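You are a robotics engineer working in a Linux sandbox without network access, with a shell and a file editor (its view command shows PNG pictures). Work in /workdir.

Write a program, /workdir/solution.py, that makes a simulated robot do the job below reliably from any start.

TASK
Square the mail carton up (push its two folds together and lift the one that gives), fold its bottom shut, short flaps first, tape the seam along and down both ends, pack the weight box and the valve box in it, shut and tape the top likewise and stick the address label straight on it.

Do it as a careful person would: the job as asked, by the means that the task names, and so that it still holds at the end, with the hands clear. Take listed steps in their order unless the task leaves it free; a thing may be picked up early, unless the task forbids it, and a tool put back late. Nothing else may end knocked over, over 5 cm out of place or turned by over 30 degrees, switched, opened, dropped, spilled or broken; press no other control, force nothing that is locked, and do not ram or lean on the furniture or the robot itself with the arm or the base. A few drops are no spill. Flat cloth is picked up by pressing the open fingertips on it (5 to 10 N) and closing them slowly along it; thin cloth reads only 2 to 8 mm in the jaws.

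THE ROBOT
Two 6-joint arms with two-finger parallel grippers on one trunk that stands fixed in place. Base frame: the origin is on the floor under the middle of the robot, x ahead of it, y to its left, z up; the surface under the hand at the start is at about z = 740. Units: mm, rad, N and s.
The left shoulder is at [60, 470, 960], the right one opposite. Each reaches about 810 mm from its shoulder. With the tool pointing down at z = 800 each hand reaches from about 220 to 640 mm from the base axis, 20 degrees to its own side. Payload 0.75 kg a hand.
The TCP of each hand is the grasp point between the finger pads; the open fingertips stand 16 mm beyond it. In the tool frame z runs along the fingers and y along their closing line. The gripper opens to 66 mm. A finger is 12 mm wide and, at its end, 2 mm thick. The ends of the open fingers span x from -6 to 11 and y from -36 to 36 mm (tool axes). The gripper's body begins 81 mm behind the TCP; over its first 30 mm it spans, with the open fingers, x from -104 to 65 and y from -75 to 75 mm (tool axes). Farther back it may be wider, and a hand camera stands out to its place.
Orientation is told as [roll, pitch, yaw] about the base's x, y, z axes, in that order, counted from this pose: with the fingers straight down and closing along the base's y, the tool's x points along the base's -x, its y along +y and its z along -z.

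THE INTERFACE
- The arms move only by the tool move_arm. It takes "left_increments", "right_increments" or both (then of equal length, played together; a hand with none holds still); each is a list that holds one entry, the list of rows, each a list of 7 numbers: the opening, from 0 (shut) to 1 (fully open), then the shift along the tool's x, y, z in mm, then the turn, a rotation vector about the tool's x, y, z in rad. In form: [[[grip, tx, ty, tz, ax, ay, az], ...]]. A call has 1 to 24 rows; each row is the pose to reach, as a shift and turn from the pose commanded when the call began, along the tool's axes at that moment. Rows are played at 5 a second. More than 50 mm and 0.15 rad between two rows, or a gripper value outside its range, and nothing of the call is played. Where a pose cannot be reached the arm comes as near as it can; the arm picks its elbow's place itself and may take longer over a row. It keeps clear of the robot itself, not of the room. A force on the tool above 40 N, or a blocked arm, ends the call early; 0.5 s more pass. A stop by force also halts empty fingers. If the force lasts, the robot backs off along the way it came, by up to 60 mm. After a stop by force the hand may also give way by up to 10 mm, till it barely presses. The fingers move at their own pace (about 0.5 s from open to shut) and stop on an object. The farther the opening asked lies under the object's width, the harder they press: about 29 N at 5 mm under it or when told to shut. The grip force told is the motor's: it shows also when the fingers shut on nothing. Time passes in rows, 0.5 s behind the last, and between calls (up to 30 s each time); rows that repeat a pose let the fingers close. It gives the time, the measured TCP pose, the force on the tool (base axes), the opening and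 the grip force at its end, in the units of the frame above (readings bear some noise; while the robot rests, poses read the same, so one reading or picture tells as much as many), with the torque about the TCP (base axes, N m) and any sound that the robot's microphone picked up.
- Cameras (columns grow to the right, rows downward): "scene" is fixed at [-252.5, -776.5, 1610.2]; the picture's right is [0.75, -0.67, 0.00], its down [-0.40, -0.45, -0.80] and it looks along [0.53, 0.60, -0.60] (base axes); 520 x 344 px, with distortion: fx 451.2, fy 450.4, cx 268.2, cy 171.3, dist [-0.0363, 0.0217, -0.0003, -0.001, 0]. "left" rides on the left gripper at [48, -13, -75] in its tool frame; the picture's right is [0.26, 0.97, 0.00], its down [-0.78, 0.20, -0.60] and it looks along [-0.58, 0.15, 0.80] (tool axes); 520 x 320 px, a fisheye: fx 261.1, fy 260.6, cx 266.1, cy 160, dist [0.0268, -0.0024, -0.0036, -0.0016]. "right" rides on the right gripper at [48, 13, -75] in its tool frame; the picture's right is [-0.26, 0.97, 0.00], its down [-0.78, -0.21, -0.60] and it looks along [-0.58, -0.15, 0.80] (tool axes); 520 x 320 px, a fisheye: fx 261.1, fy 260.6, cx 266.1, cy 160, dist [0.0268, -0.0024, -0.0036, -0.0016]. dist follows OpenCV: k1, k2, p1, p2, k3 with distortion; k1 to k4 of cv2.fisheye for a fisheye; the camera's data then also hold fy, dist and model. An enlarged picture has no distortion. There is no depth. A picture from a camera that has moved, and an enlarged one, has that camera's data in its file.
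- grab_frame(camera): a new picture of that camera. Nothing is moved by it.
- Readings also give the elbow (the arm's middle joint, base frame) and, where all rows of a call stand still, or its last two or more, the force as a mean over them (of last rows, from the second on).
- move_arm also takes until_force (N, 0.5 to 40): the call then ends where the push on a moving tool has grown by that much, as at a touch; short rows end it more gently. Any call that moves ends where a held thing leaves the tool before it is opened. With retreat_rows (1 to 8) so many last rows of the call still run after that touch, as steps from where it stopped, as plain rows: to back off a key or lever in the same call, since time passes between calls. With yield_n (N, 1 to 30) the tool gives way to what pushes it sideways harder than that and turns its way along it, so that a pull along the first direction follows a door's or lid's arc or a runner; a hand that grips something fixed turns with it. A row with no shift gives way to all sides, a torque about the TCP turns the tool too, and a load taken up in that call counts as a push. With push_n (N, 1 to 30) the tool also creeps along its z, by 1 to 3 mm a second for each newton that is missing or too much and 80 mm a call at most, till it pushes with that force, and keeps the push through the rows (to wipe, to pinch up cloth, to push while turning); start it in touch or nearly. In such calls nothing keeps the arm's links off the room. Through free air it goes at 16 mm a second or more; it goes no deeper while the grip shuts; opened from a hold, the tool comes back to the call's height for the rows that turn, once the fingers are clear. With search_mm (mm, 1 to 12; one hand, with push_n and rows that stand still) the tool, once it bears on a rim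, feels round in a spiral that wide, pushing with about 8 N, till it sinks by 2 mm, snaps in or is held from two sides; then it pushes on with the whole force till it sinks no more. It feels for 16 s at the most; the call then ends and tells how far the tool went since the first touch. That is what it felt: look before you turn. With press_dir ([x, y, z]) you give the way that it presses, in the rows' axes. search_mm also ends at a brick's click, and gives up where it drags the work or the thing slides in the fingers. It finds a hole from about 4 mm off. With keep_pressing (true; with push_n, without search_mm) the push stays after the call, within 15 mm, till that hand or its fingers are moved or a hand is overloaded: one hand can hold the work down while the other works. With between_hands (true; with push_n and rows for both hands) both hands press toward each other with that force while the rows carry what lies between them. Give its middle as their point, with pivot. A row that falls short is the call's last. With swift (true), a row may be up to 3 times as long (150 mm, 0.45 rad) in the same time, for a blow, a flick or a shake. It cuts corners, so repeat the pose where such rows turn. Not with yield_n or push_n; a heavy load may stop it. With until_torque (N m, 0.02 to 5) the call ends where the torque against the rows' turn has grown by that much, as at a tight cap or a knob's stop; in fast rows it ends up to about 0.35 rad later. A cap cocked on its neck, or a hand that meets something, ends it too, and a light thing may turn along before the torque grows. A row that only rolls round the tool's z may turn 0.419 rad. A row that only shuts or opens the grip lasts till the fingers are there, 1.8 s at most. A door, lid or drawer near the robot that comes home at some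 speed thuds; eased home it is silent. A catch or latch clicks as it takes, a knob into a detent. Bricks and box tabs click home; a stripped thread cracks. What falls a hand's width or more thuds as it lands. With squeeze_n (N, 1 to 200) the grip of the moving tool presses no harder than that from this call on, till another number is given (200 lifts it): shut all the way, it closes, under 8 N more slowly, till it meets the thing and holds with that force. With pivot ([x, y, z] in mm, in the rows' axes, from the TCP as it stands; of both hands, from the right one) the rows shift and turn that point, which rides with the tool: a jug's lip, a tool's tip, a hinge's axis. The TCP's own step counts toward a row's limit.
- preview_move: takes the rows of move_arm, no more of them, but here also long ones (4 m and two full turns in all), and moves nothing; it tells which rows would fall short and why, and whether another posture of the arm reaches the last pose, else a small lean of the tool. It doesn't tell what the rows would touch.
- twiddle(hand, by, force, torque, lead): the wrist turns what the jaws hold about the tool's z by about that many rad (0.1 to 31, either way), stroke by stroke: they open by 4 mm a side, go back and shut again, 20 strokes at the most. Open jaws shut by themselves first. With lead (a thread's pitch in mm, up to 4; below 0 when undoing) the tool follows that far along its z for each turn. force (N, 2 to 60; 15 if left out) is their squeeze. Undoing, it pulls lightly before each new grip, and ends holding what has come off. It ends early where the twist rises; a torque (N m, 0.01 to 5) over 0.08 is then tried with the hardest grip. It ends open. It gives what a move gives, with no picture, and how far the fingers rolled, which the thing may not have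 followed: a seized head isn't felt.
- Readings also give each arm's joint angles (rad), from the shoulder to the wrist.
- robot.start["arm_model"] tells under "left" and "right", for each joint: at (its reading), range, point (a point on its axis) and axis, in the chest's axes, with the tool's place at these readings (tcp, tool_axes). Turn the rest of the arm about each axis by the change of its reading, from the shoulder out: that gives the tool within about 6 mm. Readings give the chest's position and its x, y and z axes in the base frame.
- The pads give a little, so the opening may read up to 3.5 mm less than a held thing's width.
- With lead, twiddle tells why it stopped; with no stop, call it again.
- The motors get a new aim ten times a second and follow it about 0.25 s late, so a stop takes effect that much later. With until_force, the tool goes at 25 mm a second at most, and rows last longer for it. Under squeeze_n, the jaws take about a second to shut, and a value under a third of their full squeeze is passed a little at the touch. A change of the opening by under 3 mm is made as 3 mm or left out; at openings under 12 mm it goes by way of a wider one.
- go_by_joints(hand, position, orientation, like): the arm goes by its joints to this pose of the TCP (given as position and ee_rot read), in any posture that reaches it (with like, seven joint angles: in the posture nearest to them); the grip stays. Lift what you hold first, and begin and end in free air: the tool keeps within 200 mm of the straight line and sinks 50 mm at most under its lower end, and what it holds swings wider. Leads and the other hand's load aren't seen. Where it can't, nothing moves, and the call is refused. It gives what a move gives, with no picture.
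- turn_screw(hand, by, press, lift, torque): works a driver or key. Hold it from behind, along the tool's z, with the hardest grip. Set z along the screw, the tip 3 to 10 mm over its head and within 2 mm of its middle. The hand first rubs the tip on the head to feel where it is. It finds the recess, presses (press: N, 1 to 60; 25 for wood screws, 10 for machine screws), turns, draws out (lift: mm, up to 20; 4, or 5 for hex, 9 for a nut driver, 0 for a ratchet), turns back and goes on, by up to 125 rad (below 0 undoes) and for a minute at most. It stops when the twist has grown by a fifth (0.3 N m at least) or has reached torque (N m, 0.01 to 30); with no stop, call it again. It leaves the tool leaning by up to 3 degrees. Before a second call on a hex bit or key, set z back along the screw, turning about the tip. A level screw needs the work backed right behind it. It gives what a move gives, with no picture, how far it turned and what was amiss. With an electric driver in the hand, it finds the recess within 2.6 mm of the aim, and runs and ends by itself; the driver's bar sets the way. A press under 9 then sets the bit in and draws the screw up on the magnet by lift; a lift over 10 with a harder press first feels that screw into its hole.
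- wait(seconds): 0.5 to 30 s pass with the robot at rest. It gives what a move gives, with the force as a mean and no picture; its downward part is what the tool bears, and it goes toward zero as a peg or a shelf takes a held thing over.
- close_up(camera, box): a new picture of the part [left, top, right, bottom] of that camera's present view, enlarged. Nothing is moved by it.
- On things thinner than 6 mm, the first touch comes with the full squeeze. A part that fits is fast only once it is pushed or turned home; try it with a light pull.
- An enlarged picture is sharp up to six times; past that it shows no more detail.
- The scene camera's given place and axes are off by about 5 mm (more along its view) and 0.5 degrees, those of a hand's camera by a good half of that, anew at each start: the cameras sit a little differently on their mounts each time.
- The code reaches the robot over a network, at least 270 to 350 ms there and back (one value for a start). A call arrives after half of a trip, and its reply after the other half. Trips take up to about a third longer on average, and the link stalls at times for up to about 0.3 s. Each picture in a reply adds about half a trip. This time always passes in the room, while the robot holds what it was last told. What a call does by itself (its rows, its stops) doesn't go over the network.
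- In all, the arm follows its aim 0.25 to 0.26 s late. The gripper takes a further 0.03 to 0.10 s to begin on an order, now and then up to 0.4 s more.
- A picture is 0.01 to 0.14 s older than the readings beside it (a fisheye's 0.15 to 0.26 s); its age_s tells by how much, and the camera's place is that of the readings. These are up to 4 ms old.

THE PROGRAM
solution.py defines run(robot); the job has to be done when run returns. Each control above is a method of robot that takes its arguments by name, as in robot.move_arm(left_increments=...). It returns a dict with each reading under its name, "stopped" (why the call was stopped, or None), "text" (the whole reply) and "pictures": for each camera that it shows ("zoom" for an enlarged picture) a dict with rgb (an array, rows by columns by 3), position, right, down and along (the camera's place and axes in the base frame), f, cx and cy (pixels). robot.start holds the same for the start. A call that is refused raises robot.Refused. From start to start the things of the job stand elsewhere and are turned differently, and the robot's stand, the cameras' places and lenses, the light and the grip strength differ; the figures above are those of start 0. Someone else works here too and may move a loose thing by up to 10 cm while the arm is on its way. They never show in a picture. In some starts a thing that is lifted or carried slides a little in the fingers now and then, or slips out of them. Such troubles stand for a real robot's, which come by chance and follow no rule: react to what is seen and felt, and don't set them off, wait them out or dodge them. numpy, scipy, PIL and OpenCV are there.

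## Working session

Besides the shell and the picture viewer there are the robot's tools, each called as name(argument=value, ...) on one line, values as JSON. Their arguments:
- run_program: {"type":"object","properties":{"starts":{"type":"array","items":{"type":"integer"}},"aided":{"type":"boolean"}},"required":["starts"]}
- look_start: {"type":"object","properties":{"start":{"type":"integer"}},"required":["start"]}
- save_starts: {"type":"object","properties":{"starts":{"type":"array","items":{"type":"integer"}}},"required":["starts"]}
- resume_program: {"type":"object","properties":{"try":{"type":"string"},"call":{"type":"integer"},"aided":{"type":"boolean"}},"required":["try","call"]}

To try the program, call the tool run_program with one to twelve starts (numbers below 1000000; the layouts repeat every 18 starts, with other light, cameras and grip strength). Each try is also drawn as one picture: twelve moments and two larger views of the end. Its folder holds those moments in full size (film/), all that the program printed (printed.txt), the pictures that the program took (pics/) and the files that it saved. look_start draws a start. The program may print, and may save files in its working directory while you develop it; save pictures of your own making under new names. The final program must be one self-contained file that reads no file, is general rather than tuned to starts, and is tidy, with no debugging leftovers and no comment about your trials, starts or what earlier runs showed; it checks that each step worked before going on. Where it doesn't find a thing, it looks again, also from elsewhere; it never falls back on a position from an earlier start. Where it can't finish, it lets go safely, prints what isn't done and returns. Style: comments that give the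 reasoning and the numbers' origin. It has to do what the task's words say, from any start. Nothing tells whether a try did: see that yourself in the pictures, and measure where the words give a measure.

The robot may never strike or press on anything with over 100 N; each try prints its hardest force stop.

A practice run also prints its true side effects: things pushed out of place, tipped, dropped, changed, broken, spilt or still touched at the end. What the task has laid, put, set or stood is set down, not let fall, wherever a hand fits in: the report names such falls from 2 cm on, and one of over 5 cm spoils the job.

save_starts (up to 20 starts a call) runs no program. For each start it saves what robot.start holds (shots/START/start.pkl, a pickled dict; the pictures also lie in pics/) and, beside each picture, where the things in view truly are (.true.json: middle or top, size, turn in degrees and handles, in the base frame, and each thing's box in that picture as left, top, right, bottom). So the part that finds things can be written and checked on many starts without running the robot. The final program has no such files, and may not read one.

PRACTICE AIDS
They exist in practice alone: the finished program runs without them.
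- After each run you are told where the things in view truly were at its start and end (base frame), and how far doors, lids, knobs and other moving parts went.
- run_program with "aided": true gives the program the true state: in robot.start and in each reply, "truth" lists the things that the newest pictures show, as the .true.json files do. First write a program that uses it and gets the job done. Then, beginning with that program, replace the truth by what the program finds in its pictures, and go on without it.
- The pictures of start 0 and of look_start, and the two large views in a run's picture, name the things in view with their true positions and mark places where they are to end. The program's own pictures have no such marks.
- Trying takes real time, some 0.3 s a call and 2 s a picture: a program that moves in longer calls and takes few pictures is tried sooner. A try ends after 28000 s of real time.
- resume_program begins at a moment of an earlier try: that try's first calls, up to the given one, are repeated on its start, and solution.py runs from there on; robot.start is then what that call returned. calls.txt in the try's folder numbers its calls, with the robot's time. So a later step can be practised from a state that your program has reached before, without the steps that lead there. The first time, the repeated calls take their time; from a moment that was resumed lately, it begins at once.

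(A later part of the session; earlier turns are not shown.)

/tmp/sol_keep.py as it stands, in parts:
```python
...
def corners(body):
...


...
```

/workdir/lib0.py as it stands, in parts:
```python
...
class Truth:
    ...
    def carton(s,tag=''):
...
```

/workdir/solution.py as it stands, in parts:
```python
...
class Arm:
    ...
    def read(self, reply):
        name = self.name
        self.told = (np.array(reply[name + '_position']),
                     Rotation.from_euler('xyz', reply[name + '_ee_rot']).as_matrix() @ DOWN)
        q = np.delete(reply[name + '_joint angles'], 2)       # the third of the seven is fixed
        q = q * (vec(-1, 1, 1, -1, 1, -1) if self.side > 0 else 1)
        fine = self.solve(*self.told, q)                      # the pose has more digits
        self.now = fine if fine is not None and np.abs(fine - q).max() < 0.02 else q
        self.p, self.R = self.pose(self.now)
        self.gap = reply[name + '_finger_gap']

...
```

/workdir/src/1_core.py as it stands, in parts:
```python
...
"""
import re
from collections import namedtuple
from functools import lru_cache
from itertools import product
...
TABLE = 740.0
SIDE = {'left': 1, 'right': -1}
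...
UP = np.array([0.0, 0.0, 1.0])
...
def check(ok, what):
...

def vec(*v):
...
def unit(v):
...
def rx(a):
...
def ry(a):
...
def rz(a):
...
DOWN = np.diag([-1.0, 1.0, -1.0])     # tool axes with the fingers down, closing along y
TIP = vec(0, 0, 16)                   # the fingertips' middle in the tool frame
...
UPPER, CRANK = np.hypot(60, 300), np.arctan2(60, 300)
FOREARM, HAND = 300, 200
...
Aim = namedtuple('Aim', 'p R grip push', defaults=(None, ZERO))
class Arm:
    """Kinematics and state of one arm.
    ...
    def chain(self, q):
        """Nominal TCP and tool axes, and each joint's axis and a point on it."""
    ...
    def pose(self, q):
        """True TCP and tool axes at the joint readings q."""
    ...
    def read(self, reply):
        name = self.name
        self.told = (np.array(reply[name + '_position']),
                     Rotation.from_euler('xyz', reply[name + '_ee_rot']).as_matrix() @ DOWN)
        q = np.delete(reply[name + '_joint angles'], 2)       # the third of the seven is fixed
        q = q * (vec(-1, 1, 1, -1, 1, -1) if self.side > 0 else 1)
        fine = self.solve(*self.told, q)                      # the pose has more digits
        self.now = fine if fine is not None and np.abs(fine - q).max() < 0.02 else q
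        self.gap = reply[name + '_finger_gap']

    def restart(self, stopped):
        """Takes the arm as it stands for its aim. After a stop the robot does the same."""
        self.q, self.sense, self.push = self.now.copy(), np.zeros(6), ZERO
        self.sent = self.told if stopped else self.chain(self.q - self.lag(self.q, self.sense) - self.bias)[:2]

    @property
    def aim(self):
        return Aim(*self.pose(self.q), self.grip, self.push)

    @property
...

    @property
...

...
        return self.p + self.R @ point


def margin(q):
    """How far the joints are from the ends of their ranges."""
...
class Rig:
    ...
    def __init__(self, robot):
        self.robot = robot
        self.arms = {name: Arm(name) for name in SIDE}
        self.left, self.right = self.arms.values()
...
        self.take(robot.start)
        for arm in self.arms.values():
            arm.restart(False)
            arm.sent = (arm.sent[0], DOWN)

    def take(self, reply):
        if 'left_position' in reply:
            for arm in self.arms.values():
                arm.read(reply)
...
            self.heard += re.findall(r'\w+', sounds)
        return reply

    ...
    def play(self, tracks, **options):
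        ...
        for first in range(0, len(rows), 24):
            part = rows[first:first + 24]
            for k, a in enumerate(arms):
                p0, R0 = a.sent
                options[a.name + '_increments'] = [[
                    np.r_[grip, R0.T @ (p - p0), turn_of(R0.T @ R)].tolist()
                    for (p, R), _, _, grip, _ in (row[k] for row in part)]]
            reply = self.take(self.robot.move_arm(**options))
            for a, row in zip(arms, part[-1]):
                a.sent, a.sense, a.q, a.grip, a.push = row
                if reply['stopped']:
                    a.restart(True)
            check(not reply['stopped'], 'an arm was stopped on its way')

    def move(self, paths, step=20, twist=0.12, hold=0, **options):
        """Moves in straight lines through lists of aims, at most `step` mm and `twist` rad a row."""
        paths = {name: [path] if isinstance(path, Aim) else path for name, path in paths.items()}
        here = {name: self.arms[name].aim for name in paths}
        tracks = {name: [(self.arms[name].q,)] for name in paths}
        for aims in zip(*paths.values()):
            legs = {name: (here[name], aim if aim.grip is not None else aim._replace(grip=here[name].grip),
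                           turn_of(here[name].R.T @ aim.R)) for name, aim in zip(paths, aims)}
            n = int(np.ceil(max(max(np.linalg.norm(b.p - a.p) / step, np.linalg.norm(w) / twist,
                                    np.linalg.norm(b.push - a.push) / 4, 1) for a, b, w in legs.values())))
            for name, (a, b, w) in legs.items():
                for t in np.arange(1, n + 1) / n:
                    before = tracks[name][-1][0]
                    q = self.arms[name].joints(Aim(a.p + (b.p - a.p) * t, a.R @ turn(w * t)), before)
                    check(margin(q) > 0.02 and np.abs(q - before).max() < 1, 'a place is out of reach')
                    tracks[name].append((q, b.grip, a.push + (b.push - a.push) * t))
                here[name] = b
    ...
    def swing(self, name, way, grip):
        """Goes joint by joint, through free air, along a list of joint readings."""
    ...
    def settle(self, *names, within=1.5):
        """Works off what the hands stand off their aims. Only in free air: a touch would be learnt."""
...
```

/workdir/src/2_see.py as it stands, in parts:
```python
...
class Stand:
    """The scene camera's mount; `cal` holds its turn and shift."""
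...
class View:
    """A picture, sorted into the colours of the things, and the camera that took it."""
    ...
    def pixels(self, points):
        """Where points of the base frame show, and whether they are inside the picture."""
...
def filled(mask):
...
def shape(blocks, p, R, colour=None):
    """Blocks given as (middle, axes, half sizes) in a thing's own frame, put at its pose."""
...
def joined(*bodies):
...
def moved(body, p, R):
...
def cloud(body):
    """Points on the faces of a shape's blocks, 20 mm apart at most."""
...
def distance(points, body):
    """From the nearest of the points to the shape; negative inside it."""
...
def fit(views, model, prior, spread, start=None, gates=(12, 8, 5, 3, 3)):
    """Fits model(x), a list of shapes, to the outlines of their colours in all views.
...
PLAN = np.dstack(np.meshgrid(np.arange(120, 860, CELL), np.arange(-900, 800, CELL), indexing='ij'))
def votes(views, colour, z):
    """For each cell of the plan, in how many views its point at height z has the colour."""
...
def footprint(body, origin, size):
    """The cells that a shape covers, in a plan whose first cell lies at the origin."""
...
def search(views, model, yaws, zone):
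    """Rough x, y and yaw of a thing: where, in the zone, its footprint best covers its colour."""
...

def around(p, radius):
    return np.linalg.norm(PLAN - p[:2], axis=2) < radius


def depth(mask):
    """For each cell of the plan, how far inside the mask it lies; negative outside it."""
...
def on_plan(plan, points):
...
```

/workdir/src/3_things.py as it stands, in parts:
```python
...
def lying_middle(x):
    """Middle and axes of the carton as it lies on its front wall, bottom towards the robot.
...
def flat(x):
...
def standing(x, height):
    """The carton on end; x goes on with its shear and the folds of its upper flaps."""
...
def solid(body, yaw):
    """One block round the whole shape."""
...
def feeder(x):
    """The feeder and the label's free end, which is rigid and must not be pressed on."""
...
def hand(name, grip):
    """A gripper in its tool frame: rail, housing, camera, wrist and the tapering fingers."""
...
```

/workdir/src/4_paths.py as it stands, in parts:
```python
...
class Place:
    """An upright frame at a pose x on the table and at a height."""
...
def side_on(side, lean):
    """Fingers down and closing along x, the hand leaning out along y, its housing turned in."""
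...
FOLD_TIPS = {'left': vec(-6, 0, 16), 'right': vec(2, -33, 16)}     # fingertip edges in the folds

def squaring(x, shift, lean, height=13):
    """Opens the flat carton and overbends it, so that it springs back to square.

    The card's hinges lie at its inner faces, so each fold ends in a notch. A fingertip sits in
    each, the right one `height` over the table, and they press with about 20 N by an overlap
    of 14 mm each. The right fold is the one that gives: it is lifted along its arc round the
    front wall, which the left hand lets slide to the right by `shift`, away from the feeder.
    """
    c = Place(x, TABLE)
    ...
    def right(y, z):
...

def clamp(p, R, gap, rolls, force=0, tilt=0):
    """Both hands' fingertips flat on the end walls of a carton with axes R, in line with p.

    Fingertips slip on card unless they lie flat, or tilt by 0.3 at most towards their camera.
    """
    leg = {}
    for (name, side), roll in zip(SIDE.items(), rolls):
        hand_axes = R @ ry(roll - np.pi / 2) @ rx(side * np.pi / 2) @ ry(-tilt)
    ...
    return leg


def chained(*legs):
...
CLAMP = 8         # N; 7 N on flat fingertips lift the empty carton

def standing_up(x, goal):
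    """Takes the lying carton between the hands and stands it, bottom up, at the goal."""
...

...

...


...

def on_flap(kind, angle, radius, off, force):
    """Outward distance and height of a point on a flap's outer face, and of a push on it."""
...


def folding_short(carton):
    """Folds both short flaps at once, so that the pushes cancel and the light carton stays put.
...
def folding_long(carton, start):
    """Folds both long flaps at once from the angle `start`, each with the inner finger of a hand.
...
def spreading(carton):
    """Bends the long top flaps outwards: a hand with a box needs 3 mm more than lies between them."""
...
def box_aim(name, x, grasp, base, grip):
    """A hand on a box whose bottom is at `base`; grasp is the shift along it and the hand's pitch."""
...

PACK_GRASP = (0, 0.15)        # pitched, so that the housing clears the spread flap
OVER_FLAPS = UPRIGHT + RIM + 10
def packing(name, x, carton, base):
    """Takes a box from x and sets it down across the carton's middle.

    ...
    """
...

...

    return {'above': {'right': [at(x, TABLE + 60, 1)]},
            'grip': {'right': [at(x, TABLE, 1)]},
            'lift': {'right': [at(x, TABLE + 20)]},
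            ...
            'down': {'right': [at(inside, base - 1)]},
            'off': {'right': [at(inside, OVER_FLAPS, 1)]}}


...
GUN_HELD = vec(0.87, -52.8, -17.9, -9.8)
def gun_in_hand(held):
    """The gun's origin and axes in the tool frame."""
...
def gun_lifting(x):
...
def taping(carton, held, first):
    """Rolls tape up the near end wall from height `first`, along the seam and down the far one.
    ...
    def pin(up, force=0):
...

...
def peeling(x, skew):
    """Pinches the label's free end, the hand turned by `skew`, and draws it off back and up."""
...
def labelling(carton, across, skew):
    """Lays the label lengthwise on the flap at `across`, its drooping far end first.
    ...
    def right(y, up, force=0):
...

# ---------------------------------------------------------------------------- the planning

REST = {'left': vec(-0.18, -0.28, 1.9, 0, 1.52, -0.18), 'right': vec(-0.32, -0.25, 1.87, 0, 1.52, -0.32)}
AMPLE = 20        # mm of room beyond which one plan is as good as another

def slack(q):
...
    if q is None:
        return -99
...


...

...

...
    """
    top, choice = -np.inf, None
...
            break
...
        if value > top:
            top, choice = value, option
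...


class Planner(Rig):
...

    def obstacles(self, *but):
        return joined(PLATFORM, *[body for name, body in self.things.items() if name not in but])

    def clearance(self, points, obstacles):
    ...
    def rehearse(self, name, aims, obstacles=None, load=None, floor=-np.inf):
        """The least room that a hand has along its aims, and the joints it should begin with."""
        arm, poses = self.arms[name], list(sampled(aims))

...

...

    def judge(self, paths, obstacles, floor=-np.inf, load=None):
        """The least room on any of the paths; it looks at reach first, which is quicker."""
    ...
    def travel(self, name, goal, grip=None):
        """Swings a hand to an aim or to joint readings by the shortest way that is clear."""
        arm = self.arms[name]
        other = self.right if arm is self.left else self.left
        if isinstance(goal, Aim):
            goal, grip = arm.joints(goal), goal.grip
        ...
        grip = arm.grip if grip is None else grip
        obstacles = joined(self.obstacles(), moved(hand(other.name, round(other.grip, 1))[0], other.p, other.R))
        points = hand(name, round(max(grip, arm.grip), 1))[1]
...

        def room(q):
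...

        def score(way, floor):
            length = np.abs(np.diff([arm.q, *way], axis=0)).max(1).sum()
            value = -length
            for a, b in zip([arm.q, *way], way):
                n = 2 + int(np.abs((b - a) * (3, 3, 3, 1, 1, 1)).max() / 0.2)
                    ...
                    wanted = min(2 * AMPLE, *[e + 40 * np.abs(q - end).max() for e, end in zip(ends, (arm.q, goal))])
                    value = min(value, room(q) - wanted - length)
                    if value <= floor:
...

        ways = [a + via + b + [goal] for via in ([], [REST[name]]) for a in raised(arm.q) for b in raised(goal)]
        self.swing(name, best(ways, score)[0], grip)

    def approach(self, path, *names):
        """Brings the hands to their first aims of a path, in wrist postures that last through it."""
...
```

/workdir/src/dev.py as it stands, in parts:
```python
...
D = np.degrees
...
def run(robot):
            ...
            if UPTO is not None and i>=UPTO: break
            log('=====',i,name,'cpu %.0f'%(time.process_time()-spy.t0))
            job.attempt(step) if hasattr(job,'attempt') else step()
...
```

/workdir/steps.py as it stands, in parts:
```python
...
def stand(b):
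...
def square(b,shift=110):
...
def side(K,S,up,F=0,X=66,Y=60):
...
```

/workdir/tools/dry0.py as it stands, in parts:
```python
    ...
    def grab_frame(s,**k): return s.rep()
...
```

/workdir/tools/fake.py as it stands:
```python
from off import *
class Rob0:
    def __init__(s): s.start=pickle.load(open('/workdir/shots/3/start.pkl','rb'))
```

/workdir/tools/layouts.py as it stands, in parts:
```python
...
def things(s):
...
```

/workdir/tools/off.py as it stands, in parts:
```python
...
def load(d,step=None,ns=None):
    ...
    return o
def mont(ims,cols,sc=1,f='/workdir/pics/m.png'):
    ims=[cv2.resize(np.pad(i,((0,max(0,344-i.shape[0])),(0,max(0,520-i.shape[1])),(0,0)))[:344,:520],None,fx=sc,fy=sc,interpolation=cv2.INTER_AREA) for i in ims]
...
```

```bash
cd /workdir && python3 - <<'E'
import re
p='src/1_core.py'; s=open(p).read()
s=s.replace('''from collections import namedtuple
''','''import re
from collections import namedtuple
''')
s=s.replace('''        self.p, self.R = self.pose(self.now)
        self.gap =''','''        self.gap =''')
s=s.replace('''    @property
    def aim(self):
        return Aim(*self.pose(self.q), self.grip, self.push)
''','''    @property
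    def aim(self):
        return Aim(*self.pose(self.q), self.grip, self.push)

    @property
    def p(self):
        return self.pose(self.now)[0]

    @property
    def R(self):
        return self.pose(self.now)[1]

    def point(self, point=TIP):
        """Where a point of the hand is."""
        return self.p + self.R @ point
''')
s=s.replace('''        self.left, self.right = self.arms.values()
        self.take(robot.start)''','''        self.left, self.right = self.arms.values()
        self.heard = []
        self.take(robot.start)''')
s=s.replace('''                arm.read(reply)
        return reply''','''                arm.read(reply)
        for sounds in re.findall(r'heard: (.*)', reply.get('text', '')):
            self.heard += re.findall(r'\\w+', sounds)
        return reply''')
open(p,'w').write(s)

p='src/4_paths.py'; s=open(p).read()
s=s.replace('''        return carton.aim(vec(66, 60, FACE + 2 + up), ry(0.55) @ side_on(1, 0.5), 0, -force * UP)''','''        return carton.aim(vec(70, 70 + up / 3, FACE + 2 + up), ry(0.7) @ side_on(1, 0.7), 0, -force * UP)''')
s=s.replace('''def slack(q):
    """Room left in the joints, 100 mm to the rad: to their ends, a straight elbow and a straight wrist."""
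    return -99 if q is None else 100 * min(margin(q), q[2] - 0.33, abs(q[4]) - 0.08)
''','''def slack(q):
    """Room left to a straight elbow in mm, and to the joints' ends and a straight wrist at 150 mm a rad."""
    if q is None:
        return -99
    reach = (UPPER + FOREARM) * (1 - np.cos(max(0, q[2] - CRANK) / 2))
    return min(reach - 1, 150 * min(margin(q) - 0.02, abs(q[4]) - 0.05))
''')
s=s.replace('''def best(options, score):
    """The option that scores highest; score(option, floor) may give up below the floor."""
    top, choice = -np.inf, None
    for option in options:
        value = score(option, top)
        if value > top:
            top, choice = value, option
    return choice, top
''','''def best(options, room, cost=lambda option: 0):
    """The option with the most room for its cost, and that room.

    room(option, floor) is AMPLE at most and may give up below the floor.
    """
    top, choice = -np.inf, None
    for option in sorted(options, key=cost):
        if top >= AMPLE - cost(option):
            break
        value = room(option, top + cost(option)) - cost(option)
        if value > top:
            top, choice = value, option
    check(choice is not None, 'there is no room')
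    return choice, top + cost(choice)
''')
open(p,'w').write(s)
E
cd tools; time python3 t7.py 0 -0.3; python3 t7.py 1 -0.3
```

```text
yaw22  -120 -140 -160 -180 -200 -220 -240 |yaw28  -120 -140 -160 -180 -200 -220 -240 |yaw34  -120 -140 -160 -180 -200 -220 -240
x=460     t    t    t    l    l    l    l |x=460     t    t    t    s    l    l    l |x=460     o    o    o    o    o    o    l
x=440     t    t    t    t    l    l    l |x=440     t    t    t    t    s    l    l |x=440     t    o    o    o    s    s    s
x=420     t    t    t    t    s    l    l |x=420     t    t    t    t   0S    s    l |x=420     t    t  -4O  -3O    s    s    s
x=400     t    t    t    t    t    s    l |x=400     t    t    t    t   8T    s    s |x=400     t    t    o    o    o    s    s
x=380     t    t    t    t    t   0T    s |x=380     t    t    t    t  -3O  -3O    s |x=380     o    t    o    o    o    s    s
x=360     t    t    t    t    t   1T    s |x=360     o    t    t    o    o    o    s |x=360     t    t    o    o    o    o    s
yaw22  -120 -140 -160 -180 -200 -220 -240 |yaw28  -120 -140 -160 -180 -200 -220 -240 |yaw34  -120 -140 -160 -180 -200 -220 -240
x=460     t    t    t    l    l    l    a |x=460     t    t    t  -6A    t    p    a |x=460     o    o    o    o    o    s    a
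x=440     t    t    t    t    p    l    l |x=440     t    t    t  -2A  -5A    a    a |x=440     t  -5O  -4O  -3O  -5S    s    a
x=420     t    t    t    t    t    p    l |x=420     t    t    t  -1A   2A    s    p |x=420     t   1O   1O   1O   1O    s    a
x=400     t    t    t    a  -1A    t    p |x=400     t    a    t   5A   5O  -1S    s |x=400     l  -3O  -3O  -3O  -3O  -6S    s
x=380     t    t    t    t  -7A  -5A    t |x=380     t    t    t  -3O  -3O  -3O    s |x=380     l    o    o    o    o    o    s
x=360     t    t    t    t  -4A  -4A  -7A |x=360     t    t    t    o    o    o    o |x=360     t    o    o    o    o    o    s
real	0m8.831s
user	0m8.285s
sys	0m0.173s
```

```bash
cd /workdir && python3 - <<'E'
p='src/4_paths.py'; s=open(p).read()
i=s.index('# ---------------------------------------------------------------------------- the planning')
open('src/4_paths.py','w').write(s[:i]); open('src/5_plan.py','w').write(s[i:])
import os; os.rename('src/5_job.py','src/6_job.py')
for f in ('tools/mk.py','tools/off.py'):
    t=open(f).read().replace('[1-5]_','[1-7]_').replace('src[:4]','src[:5]'); open(f,'w').write(t)

p='src/2_see.py'; s=open(p).read()
s=s.replace('''def around(p, radius):''','''def find(views, model, guesses, spread):
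    """The fit that most points agree with, from each guess and from a search round the first."""
    x = guesses[0]
    moved_to = search(views, lambda p: model(np.r_[p, x[3:]]), x[2] + np.arange(-7, 8) * 0.11, around(x, 160))
    fits = [fit(views, lambda x: [model(x)], guess, spread, gates=(24, 16, 10, 6, 4, 3, 3))
            for guess in [*guesses, np.r_[moved_to, x[3:]]]]
    return max(fits, key=lambda f: f.points * (1 - f.wrong) ** 4)


def sure(found):
    return found.points > 40 and found.wrong < 0.12 and found.sigma[:2].max() < 2.5 and found.sigma[2] < 0.025


def around(p, radius):''')
open(p,'w').write(s)
E
cat > src/6_job.py <<'E'
# ---------------------------------------------------------------------------- the looking

# Postures to survey the table from. Two of each arm look along its own side. The others are spread
# so that their pictures of the flat carton fix the arm's offsets to about 1.5 mm at the fingertips.
SURVEY = {
    'left': [(-0.08, -0.03, 1.66, -0.6, 1.52, -1.55), (-0.67, 0.19, 1.37, -0.51, 1.26, -2.08),
             (-0.96, 0.65, 1.15, -0.33, 0.49, -1.96), (-1.3, 0.66, 0.83, 0.32, 1.83, -1.08),
             (-1.46, 0.78, 1.06, 0.94, 1.06, 0.06), (-1.16, -0.15, 2.29, 0.59, 0.54, -0.83),
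             (-0.51, 0.43, 1.68, -0.98, 1.27, -0.19), (-0.82, 0.79, 0.95, -0.75, 1.56, 1.01),
             (-0.78, 0.22, 2.02, -1.25, 0.48, 1.38)],
    'right': [(-0.55, -0.79, 2.49, 0.64, 0.98, -2.17), (0.4, 0.35, 1.75, 0.75, 1.72, -1.4),
              (1.18, 0.47, 1.37, -0.57, 1.35, -0.66), (1.39, -0.2, 2.41, -1.25, 0.89, -1.99),
              (0.78, 0.4, 1.54, -0.43, 1.66, 1.2), (-0.11, 0.12, 2.0, 0.2, 1.52, -0.02),
              (-0.52, -0.52, 2.38, 1.01, 1.27, 0.62), (-0.07, -0.1, 1.74, 0.59, 1.6, 1.42),
              (-0.61, 0.22, 1.33, 0.49, 1.95, 0.99)]}
ANYWHERE = vec(50, 50, 0.3)       # spread of a pose that the pictures alone are to settle
SEEN = {'carton': flat, 'weight box': partial(box_seen, 'weight box'), 'valve box': partial(box_seen, 'valve box'),
        'label': label, 'tape gun': gun}


class Looker(Planner):
    """Finds the things and keeps their poses in self.x."""

    def __init__(self, robot):
        super().__init__(robot)
        self.stand = Stand()
        self.first = {name: View(picture, self.arms.get(name, self.stand))
                      for name, picture in robot.start['pictures'].items()}
        self.x = {}
        self.height = None        # of the carton's middle, once it stands
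        self.tries = 0            # how often the present step has failed

    def view(self, camera):
        picture = self.take(self.robot.grab_frame(camera=camera))['pictures'][camera]
        return View(picture, self.arms.get(camera, self.stand))

    def close_up(self, point, radius):
        uv = self.first['scene'].pixels(point + radius * np.vstack([EYE, -EYE]))[0]
        size = vec(*self.first['scene'].hue.shape[1::-1])
        box = np.r_[np.clip(uv.min(0) - 12, 0, size - 60), np.clip(uv.max(0) + 12, 60, size)]
        return View(self.robot.close_up(camera='scene', box=[int(v) for v in box])['pictures']['zoom'], self.stand)

    def model(self, name):
        if name != 'carton':
            return SEEN[name]
        return partial(standing, height=self.height) if self.height else lying

    def place(self, name, x):
        self.x[name] = x = vec(*x)
        if name == 'carton':
            self.things[name] = solid(self.model(name)(x), x[2])
        else:
            self.things[name] = box(name, x) if name in BOXES else feeder(x) if name == 'label' else gun(x, GUN_BULK)

    def survey(self):
        for name in SIDE:
            self.swing(name, [REST[name]], 1)
        views = [self.view('scene')]
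        for name, postures in SURVEY.items():
            for q in postures:
                self.swing(name, [vec(*q) + (0.06 * self.tries, 0, 0, 0, 0, 0)], 1)
                views.append(self.view(name))
            self.swing(name, [REST[name]], 1)
        self.calibrate(views + [self.view('scene')])

    def calibrate(self, views):
        """Fits the offsets of arms and cameras together with the things, and maps the table."""
        before, after = (cv2.GaussianBlur(view.hue, (0, 0), 1.5) for view in (views[0], views[-1]))
        x = {}

        def together(start, gates):
            def model(v):
                self.left.cal, self.right.cal, self.stand.cal = np.split(v[:36], (15, 30))
                return [SEEN[name](pose) for name, pose in zip(x, v[36:].reshape(-1, 3))]

            poses = np.concatenate(list(x.values()))
            found = fit(views, model, np.r_[np.zeros(36), poses],
                        np.r_[Arm.SPREAD, Arm.SPREAD, Stand.SPREAD, np.tile(ANYWHERE, len(x))], np.r_[start, poses], gates)
            x.update(zip(list(x), found.x[36:].reshape(-1, 3)))
            check(found.points > 1500 and found.wrong < 0.06, 'the pictures of the table disagree')
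            return found.x[:36]

        self.left.cal, self.right.cal, self.stand.cal = np.split(np.zeros(36), (15, 30))
        x['carton'] = search(views, flat, np.arange(-0.8, 1, 0.08), around(vec(420, -100), 300))
        offsets = together(np.zeros(36), (40, 30, 24, 16, 10, 6, 4, 3, 3))
        beside = (depth(footprint(flat(x['carton']), PLAN[0, 0], PLAN.shape[:2])) < -15) & (PLAN[..., 0] < 720)
        left = PLAN[..., 1] > x['carton'][1]
        half_turn = np.arange(-1.5, 1.6, 0.1)
        for name in ('weight box', 'valve box', 'label', 'tape gun'):
            start = search(views, SEEN[name], half_turn, beside & (~left if name == 'tape gun' else left))
            found = find(views, SEEN[name], [start], ANYWHERE)
            check(sure(found), f'the {name} is not to be seen')
            x[name] = found.x
        together(offsets, (6, 4, 3, 3))
        for name, pose in x.items():
            self.place(name, np.r_[pose, 0.035] if name == 'carton' else pose)
        # The table is where two views show it or a known thing lies; behind that stands the easel.
        known = np.any([footprint(body, PLAN[0, 0], PLAN.shape[:2]) for body in self.things.values()], 0)
        seen = np.uint8((votes(views, 'table', TABLE) >= 2) | known)
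        seen = filled(cv2.morphologyEx(seen, cv2.MORPH_CLOSE, np.ones((9, 9)), borderValue=0))
        self.table = depth(seen)
        self.tall = -depth(~seen & (PLAN[..., 0] > 560))
        return before, after

E
sed -i 's/from functools import lru_cache/from functools import lru_cache, partial/' src/1_core.py
cat > tools/u1.py <<'E'
from fake import *
def tru(T,name,dy=0): t=T[name]; return vec(*t['centre'][:2],np.radians(t['yaw']+dy))
TN={'carton':('mail carton',90),'weight box':('weight box',0),'valve box':('valve box',0),'label':('address label',90),'tape gun':('red tape gun',0)}
if __name__=='__main__':
  for s in map(int,sys.argv[1:]):
    V,M,T=load(f'06[67]_start{s}'); J=Looker(Rob0()); J.left,J.right,J.stand=M['left'],M['right'],M['scene']; t0=time.time()
    try: b,a=J.calibrate(V)
    except Trouble as e: print(s,e); continue
    d=np.linalg.norm(b-a,axis=2); ch=cv2.erode(np.uint8(d>.15),np.ones((3,3)))
    print(s,'%.0fs'%(time.time()-t0),'chg',ch.sum(),*[((J.x[k][:3]-tru(T,*n))*(1,1,57.3)).round().astype(int) for k,n in TN.items()],'cal',D(J.left.cal[:6]).round().astype(int),D(J.right.cal[:6]).round().astype(int),flush=True)
    pickle.dump((J.x,J.things,J.table,J.tall,J.left.cal,J.right.cal,J.stand.cal) if 0 else (J.x,J.table,J.tall,J.left.cal,J.right.cal,J.stand.cal),open(f'/workdir/cal/s{s}.pkl','wb'))
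E
cd tools; export OMP_NUM_THREADS=1 OPENBLAS_NUM_THREADS=1; (python3 u1.py 0 1 2 3 4 5 6 7 8 > /tmp/a.txt 2>&1 & python3 u1.py 9 10 11 12 13 14 15 16 17 > /tmp/b.txt 2>&1; wait); cat /tmp/a.txt /tmp/b.txt
```

```text
0 14s chg 0 [-6 -3  0] [  -5   -1 -181] [ -5  -1 180] [-5 -2  0] [-4 -3  0] cal [ 1  0  0 -2  1  5] [ 0  0  0  0  1 -1]
1 13s chg 101 [-2 -1  0] [  -2    0 -180] [  -1   -1 -180] [-2  0  0] [-4  0 -1] cal [-1  0  0  2  0  5] [0 0 0 0 2 0]
2 13s chg 6 [ 5 -1  0] [5 0 0] [  5   0 180] [3 0 0] [4 0 0] cal [ 0  0  0 -2 -2 -1] [-1  0  0  2 -1  1]
3 13s chg 0 [-4  0  0] [ -2  -1 180] [-3  1 -1] [-4  0  0] [-5  0  0] cal [-2  0  0  4  0  2] [-1  0  0  1  2  0]
4 13s chg 0 [0 0 0] [ 0  1 -1] [  1   1 180] [-1  0  0] [-1  0  0] cal [ 0  0  0  0  0 -2] [0 0 0 0 0 0]
5 12s chg 0 [-1  1  0] [ -1   2 180] [  -1    1 -180] [-2  2  1] [-1  1  0] cal [0 1 0 2 0 6] [ 0  0  0  0  2 -3]
6 13s chg 10 [1 0 0] [1 0 0] [1 0 0] [1 0 0] [ 1 -1  0] cal [ 0 -1  0  0 -1  0] [ 1  0  0 -1  0  1]
7 14s chg 285 [-1 -1  0] [-1  0 -1] [-1  0  0] [-2  0  0] [-2 -1  0] cal [-1  0  0  2  1 -1] [-1  0  0  2  1 -2]
8 15s chg 0 [ 2 -3  0] [ 2 -3 -1] [ 1 -2 -1] [ 1 -3  0] [ 1 -4  0] cal [ 1 -1  0 -3 -1  0] [0 0 0 0 0 2]
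9 14s chg 0 [7 2 1] [5 3 0] [   6    3 -179] [6 5 0] [11  2  0] cal [ 0  0  0  1 -1  2] [ 1  1  0 -1 -3  4]
10 13s chg 1 [2 1 0] [2 0 0] [  1   1 180] [1 1 0] [3 0 0] cal [ 1  0  0 -3 -1 -4] [-1  0  0  4 -1 -7]
11 13s chg 0 [-3 -3  0] [ -2  -2 180] [-2 -2  0] [-3 -1  0] [-3 -3  0] cal [0 0 0 0 1 1] [ 1  0  0 -2  2  3]
12 13s chg 0 [1 1 0] [  1   1 180] [1 1 0] [0 0 0] [2 1 0] cal [ 0 -1  0 -1  0  0] [ 1  0 -1 -2  1 -2]
13 13s chg 122 [-3 -1  0] [ -2  -2 179] [ -3  -1 180] [-2 -3 -1] [-5 -2 -1] cal [-1  0  0  2  1 -3] [0 0 1 0 1 2]
14 13s chg 0 [ 2 -1  0] [3 0 0] [1 1 0] [ 0 -2  0] [ 0 -3  0] cal [-1  0 -1  1  0  0] [ 0  0  0  1 -1 -3]
15 13s chg 0 [-1 -3 -1] [   2   -3 -180] [   2    0 -181] [ 0 -4 -1] [-5 -3  0] cal [-2  1 -1  5  0 -5] [-1  0  0  2  2  2]
16 17s chg 0 [-1 -1  0] [-1  1  0] [ 0 -1 -1] [-3  1  0] [ 1 -2  0] cal [ 0  0  0  0  1 -2] [ 0  0  0  2  1 -3]
17 15s chg 0 [3 1 0] [1 2 1] [   2    1 -180] [1 2 1] [4 1 1] cal [ 0  0  0 -1  0 -2] [-1  0  0  3 -1  0]
```

```bash
cd /workdir/tools && cat >> fake.py <<'E'
def layout(s,cls=None):
    J=(cls or Looker)(Rob0()); x,J.table,J.tall,J.left.cal,J.right.cal,J.stand.cal=pickle.load(open(f'/workdir/cal/s{s}.pkl','rb'))
    for k,v in x.items(): J.place(k,v)
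    return J
E
cat > u2.py <<'E'
from fake import *
ims=[]
for s in range(18):
    J=layout(s); im=np.zeros((*PLAN.shape[:2],3),np.uint8); im[J.table>0]=(0,110,110); im[J.tall<0]=(90,0,0)
    for k,c in zip(J.things,((190,140,80),(40,60,255),(255,240,0),(255,255,255),(255,0,0))): im[footprint(J.things[k],PLAN[0,0],PLAN.shape[:2])]=c
    im[20::25]=im[20::25]//2+30; im[:,::25]=im[:,::25]//2+30; im=im[::-1,::-1].copy(); cv2.putText(im,str(s),(4,18),0,.6,(255,255,255))
    ims.append(np.pad(im,((0,2),(0,2),(0,0)),constant_values=255))
cv2.imwrite('/workdir/pics/m.png',np.vstack([np.hstack(ims[i:i+3]) for i in range(0,18,3)])[...,::-1])
E
python3 u2.py
```

```text
(no output)
```

View /workdir/pics/m.png

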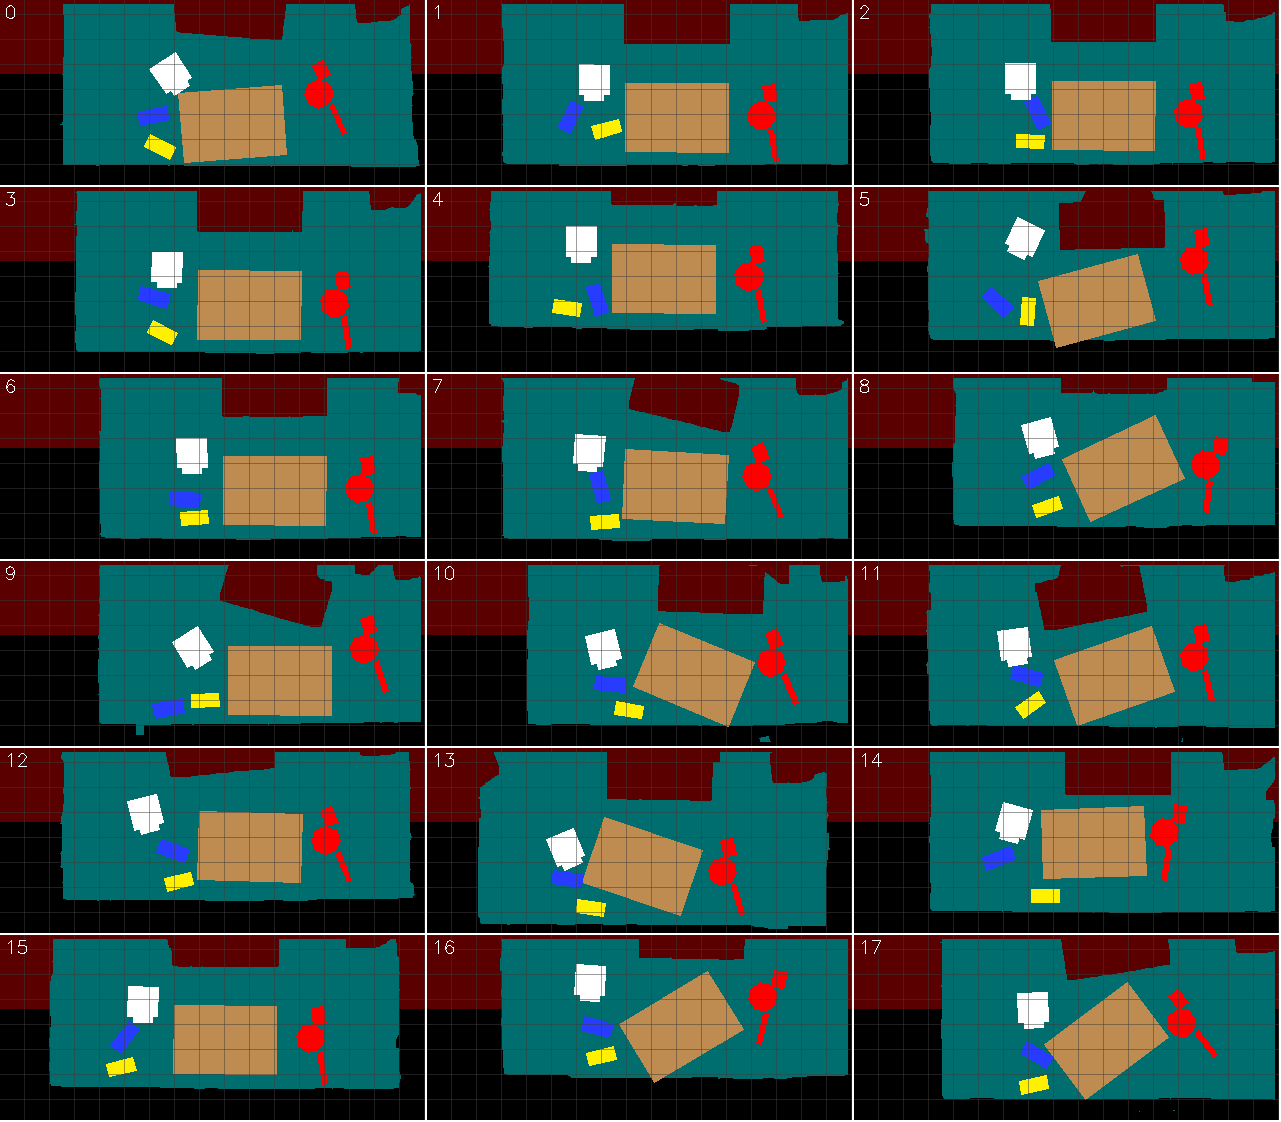

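```bash
cd /workdir && mv src/6_job.py src/6_look.py && python3 - <<'E'
def sub(p,*pairs):
    s=open(p).read()
    for a,b in zip(pairs[::2],pairs[1::2]):
        assert s.count(a)==1,(p,a,s.count(a)); s=s.replace(a,b)
    open(p,'w').write(s)
open('tools/ed.py','w').write('''def sub(p,*pairs):
    p='/workdir/src/'+p; s=open(p).read()
    for a,b in zip(pairs[::2],pairs[1::2]):
        assert s.count(a)==1,(p,a,s.count(a)); s=s.replace(a,b)
    open(p,'w').write(s)
def between(p,a,b,new):
    p='/workdir/src/'+p; s=open(p).read(); assert s.count(a)==1,(a,s.count(a)); i=s.index(a); j=s.index(b,i+1) if b else len(s)
    open(p,'w').write(s[:i]+new+s[j:])
''')
import sys; sys.path.insert(0,'tools')
from ed import *
sub('1_core.py','''        self.heard = []
''','''        self.heard = []
        self.trail = {}           # hand: the rows that it has played since a point to go back to
''','''            for a, row in zip(arms, part[-1]):
                a.sent, a.sense, a.q, a.grip, a.push = row
                if reply['stopped']:
                    a.restart(True)
            check(not reply['stopped'], 'an arm was stopped on its way')
''','''            if reply['stopped']:
                gaps = [sum(np.abs(r[2] - a.now).max() for a, r in zip(arms, row)) for row in part]
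                part = part[:np.argmin(gaps) + 1]
            for k, a in enumerate(arms):
                a.sent, a.sense, a.q, a.grip, a.push = part[-1][k]
                self.trail.get(a.name, []).extend(row[k][2:] for row in part)
                if reply['stopped']:
                    a.restart(True)
            check(not reply['stopped'], 'an arm was stopped on its way')

    def mark(self, *names):
        self.trail = {name: [(self.arms[name].q, self.arms[name].grip, self.arms[name].push)] for name in names}

    def retrace(self):
        """Goes back to the mark the way it came, which is known to be clear."""
        trail, self.trail = self.trail, {}
        if trail:
            rows = max(map(len, trail.values()))
            self.play({name: (track + track[-1:] * (rows - len(track)))[::-1] for name, track in trail.items()})
''')

between('4_paths.py','def squaring(','def clamp(','''def squaring(x, shift, lean, height=12, floor=(0, 0)):
    """Opens the flat carton and overbends it, so that it springs back to square.

    The card's hinges lie at its inner faces, so each fold ends in a notch. A fingertip sits in
    each, the right one `height` over the table, and they press with about 20 N by an overlap
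    of 14 mm each. The right fold is the one that gives: it is lifted along its arc round the
    front wall, which the left hand lets slide to the right by `shift`, away from the feeder.
    `floor` is how far from its nominal height each hand has felt the table.
    """
    c = Place(x, TABLE)
    fold, start = 116 - shift, np.degrees(x[3]) * (x[3] > 0.12)

    def left(y, z, lean=lean):
        return c.aim(vec(0, y, z + floor[0]), side_on(1, lean), 0.6, tip=FOLD_TIPS['left'])

    def right(y, z):
        return c.aim(vec(0, y, z + floor[1]), rx(0.3) @ DOWN, 1, tip=FOLD_TIPS['right'])

    def notch(angle, press, fold=fold, up=0):
        a, radius = np.radians(angle), 168 - press
        return right(fold - 237.5 - radius * np.cos(a), max(height, 6 + radius * np.sin(a)) + up)

    def opening(*angles):
        leg = {'left': [], 'right': []}
        for angle in np.maximum(angles, start):
            part = np.clip((angle - max(start, 20)) / 70, 0, 1)
            overlap = np.interp(angle, (8, 30, 60, 90), (14, 10, 5, 2))
            slant = np.interp(angle, (20, 90), (lean, 0.85))      # keeps the housing off the rising wall
            y = 116 - shift * part
            leg['left'].append(left(y - overlap, max(2, 12 * np.sin(slant) - 0.5), slant))
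            leg['right'].append(notch(angle, np.interp(angle, (20, 40, 90), (0, 6, 10)), y + overlap))
        return leg

    slant = np.interp(start, (20, 90), (lean, 0.85))
    return {'above': {'left': [left(136, 130, slant)], 'right': [notch(start, -16, 116, 118)]},
            'near': {'left': [left(136, 20, slant)], 'right': [notch(start, -16, 116, 8)]},
            'feel': {'left': [left(136, -5, slant)], 'right': [notch(start, -16, 116, -20 * (start == 0))]},
            'low': {'left': [left(128, 2, slant)], 'right': [notch(start, -8, 116)]},
            'press': opening(0),
            'lift': opening(8, 16, 23),
            'open': opening(30, 40, 50, 60, 70, 80, 90),
            'pin': {'right': [notch(95, 14, fold + 2)]},
            'leave': {'left': [left(fold + 40, 14, 0.85), left(fold + 50, 100, 0.7), left(fold + 230, 230, 0.5)]},
            'over': {'right': [notch(a, np.interp(a, (105, 134), (12, 4))) for a in (100, 106, 113, 120, 127, 134)]},
            'back': {'right': [notch(a, 3) for a in (130, 120, 110, 100, 90)]},
            'off': {'right': [notch(90, -12, fold - 8), notch(90, -70, fold - 50)]}}


''')
between('4_paths.py','def standing_up(','def on_flap(','''def clamped(at, lift, steps, above):
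    """Legs of a move with the carton between the hands; at(t, up, gap, force) runs from t 0 to 1."""
    return {'above': at(0, above, 26, 0),
            'near': at(0, 0, 14, 0),
            'press': chained(at(0, 0, 0, 0), at(0, 0, 0, CLAMP)),
            'lift': at(0, lift(0), 0, CLAMP),
            'turn': chained(*[at(t, lift(t), 0, CLAMP) for t in np.arange(1, steps + 1) / steps]),
            'down': at(1, 0, 0, CLAMP),
            'off': chained(at(1, 0, 0, 0), at(1, 0, 12, 0), at(1, 60, 30, 0))}


def standing_up(x, goal):
    """Takes the lying carton between the hands and stands it, bottom up, at the goal."""
    start, end = lying_middle(x)[0], vec(goal[0], goal[1], BOTTOM_UP)

    def at(t, up, gap, force):
        R = rz(x[2] + (goal[2] - x[2]) * t) @ ry((t - 1) * np.pi / 2)
        return clamp(start + (end - start) * t + up * UP + R @ (24, 0, 8), R, gap, (-np.pi / 2,) * 2, force)

    return clamped(at, lambda t: 30 + 25 * np.sin(np.pi * t), 12, 90)


def turning(x, goal, turned):
    """Takes the standing carton to the goal; `turned` is how it stands at first and at last.

    That is 0 for bottom up and 1 for upright; in between its open flaps swing past the robot and
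    the wrists roll from housing up to housing down. They hold 30 mm from the middle and tilt up
    at the end, which keeps the housings off the table.
    """
    hold, over = 30, turned[1] - turned[0]

    def at(t, up, gap, force):
        a = np.pi * (turned[0] + over * t)
        pose = x[:3] + (goal[:3] - x[:3]) * t
        z = max((RIM - 1 - hold) * np.cos(a), -(FACE + hold) * np.cos(a)) + (WIDE + CARD) * np.sin(a)
        return clamp(vec(pose[0] + 35 * np.sin(a), pose[1], TABLE + z + up), rz(pose[2]) @ ry(a), gap,
                     (np.pi - 0.3, np.pi), force, np.interp(a, (np.pi / 2, np.pi), (0, 0.27)))

    return clamped(at, lambda t: over * (25 + 30 * np.sin(np.pi * t) ** 2), 2 + 18 * over, 50)


''')
sub('4_paths.py','''PACK_GRASP = (0, 0.15) ''','''def carrying(name, x, goal, grasp, back=0, up=10):
    """Takes a box from x to the goal with the left hand, drawing it `back` towards the robot first."""
    def at(x, up, grip=0):
        return box_aim(name, x, grasp, TABLE + up, grip)

    free = x - (back, 0, 0)
    legs = {'above': [at(x, 90, 1)], 'near': [at(x, 28, 1)], 'grip': [at(x, 0, 1)], 'lift': [at(x, 8)],
            'carry': [at(free, 8), at(free, up), at(goal, up), at(goal, 8)], 'down': [at(goal, -1)],
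            'off': [at(goal, -1, 1), at(goal, 90, 1)]}
    return {leg: {'left': aims} for leg, aims in legs.items()}


PACK_GRASP = (0, 0.15) ''','''    return {'above': {'right': [at(x, TABLE + 60, 1)]},
''','''    return {'above': {'right': [at(x, TABLE + 70, 1)]},
            'near': {'right': [at(x, TABLE + 28, 1)]},
''','''            'off': {'right': [at(inside, OVER_FLAPS, 1)]}}''','''            'off': {'right': [at(inside, base - 1, 1), at(inside, OVER_FLAPS, 1)]}}''')

sub('6_look.py','''        before, after = (cv2.GaussianBlur(view.hue, (0, 0), 1.5) for view in (views[0], views[-1]))
''','''        change = np.linalg.norm(cv2.GaussianBlur(views[0].hue - views[-1].hue, (0, 0), 1.5), axis=2)
        check(cv2.erode(np.uint8(change > 0.15), np.ones((3, 3))).sum() < 600, 'something moved during the survey')
''','''        return before, after

''','''
    def outlook(self, name, point, away):
        """Brings a hand's camera to look down at a point from `away` mm; each new try, from elsewhere."""
        arm, lens = self.arms[name], self.first[name]
        bearing = np.arctan2(*(point - arm.shoulder)[1::-1])
        obstacles = self.obstacles(other=name)

        def aim(option):
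            R = rz(bearing + option[0]) @ ry(-option[1]) @ DOWN
            return Aim(point - R @ (lens.origin + away * lens.axes[:, 2]), R, 1)

        wanted = 0.5 * np.sin(2.1 * self.tries)
        option, room = best(product(np.arange(-5, 6) * 0.25, (-0.15, 0, 0.15, 0.3, 0.45, 0.6)),
                            lambda option, floor: self.rehearse(name, [aim(option)], obstacles, None, floor)[0],
                            lambda option: 4 * abs(option[0] - wanted) + 6 * abs(option[1]))
        if room > 5:
            self.travel(name, aim(option))

    def look(self, name, *hands, stay=()):
        """Finds a thing anew, from outlooks of some hands and from where others `stay`."""
        x, model = self.x[name], self.model(name)
        points = corners(model(x)).reshape(-1, 3)
        point, radius = (points.min(0) + points.max(0)) / 2, np.ptp(points, axis=0).max() / 2
        for hand_name in hands:
            self.outlook(hand_name, point, 200 + radius)
        views = [self.view(hand_name) for hand_name in hands + stay] + [self.close_up(point, radius + 60)]
        guesses, spread = [x], np.r_[ANYWHERE, (0.06, 0.1, 0.4, 0.4) if self.height else (0.4,)][:len(x)]
        if len(x) > 3 and hands:          # card springs back, by more or less than expected
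            guesses += [np.r_[x[:3], a] for a in (0.035, 0.5, 1, 1.5)] if len(x) == 4 else [
                np.r_[x[:5], a, a] for a in (-0.4, 0, 0.9, 1.55)]
        found = find(views, model, guesses, spread)
        check(sure(found), f'the {name} is not to be seen')
        self.place(name, found.x)
        return self.x[name]

    def glance(self, name, *hands):
        """A last look from where the hands are, since someone may have moved the thing."""
        before = self.x[name]
        x = self.look(name, stay=hands)
        check(np.linalg.norm(x[:2] - before[:2]) < 12 and abs(x[2] - before[2]) < 0.12, f'the {name} has moved')
        return x

''')
sub('5_plan.py','''    def obstacles(self, *but):
        return joined(PLATFORM, *[body for name, body in self.things.items() if name not in but])
''','''    def obstacles(self, *but, other=None):
        """The things but those named; with `other`, also the hand that is not that one."""
        hands = [moved(hand(a.name, round(a.grip, 1))[0], a.p, a.R) for a in self.arms.values()
                 if other not in (None, a.name)]
        return joined(PLATFORM, *hands, *[body for name, body in self.things.items() if name not in but])
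''','''        other = self.right if arm is self.left else self.left
''','','''joined(self.obstacles(), moved(hand(other.name, round(other.grip, 1))[0], other.p, other.R))''','self.obstacles(other=name)',
'''        def score(way, floor):
            length = np.abs(np.diff([arm.q, *way], axis=0)).max(1).sum()
            value = -length
''','''        def score(way, floor):
            value = AMPLE
''','''                    value = min(value, room(q) - wanted - length)''','''                    value = min(value, AMPLE + room(q) - wanted)''',
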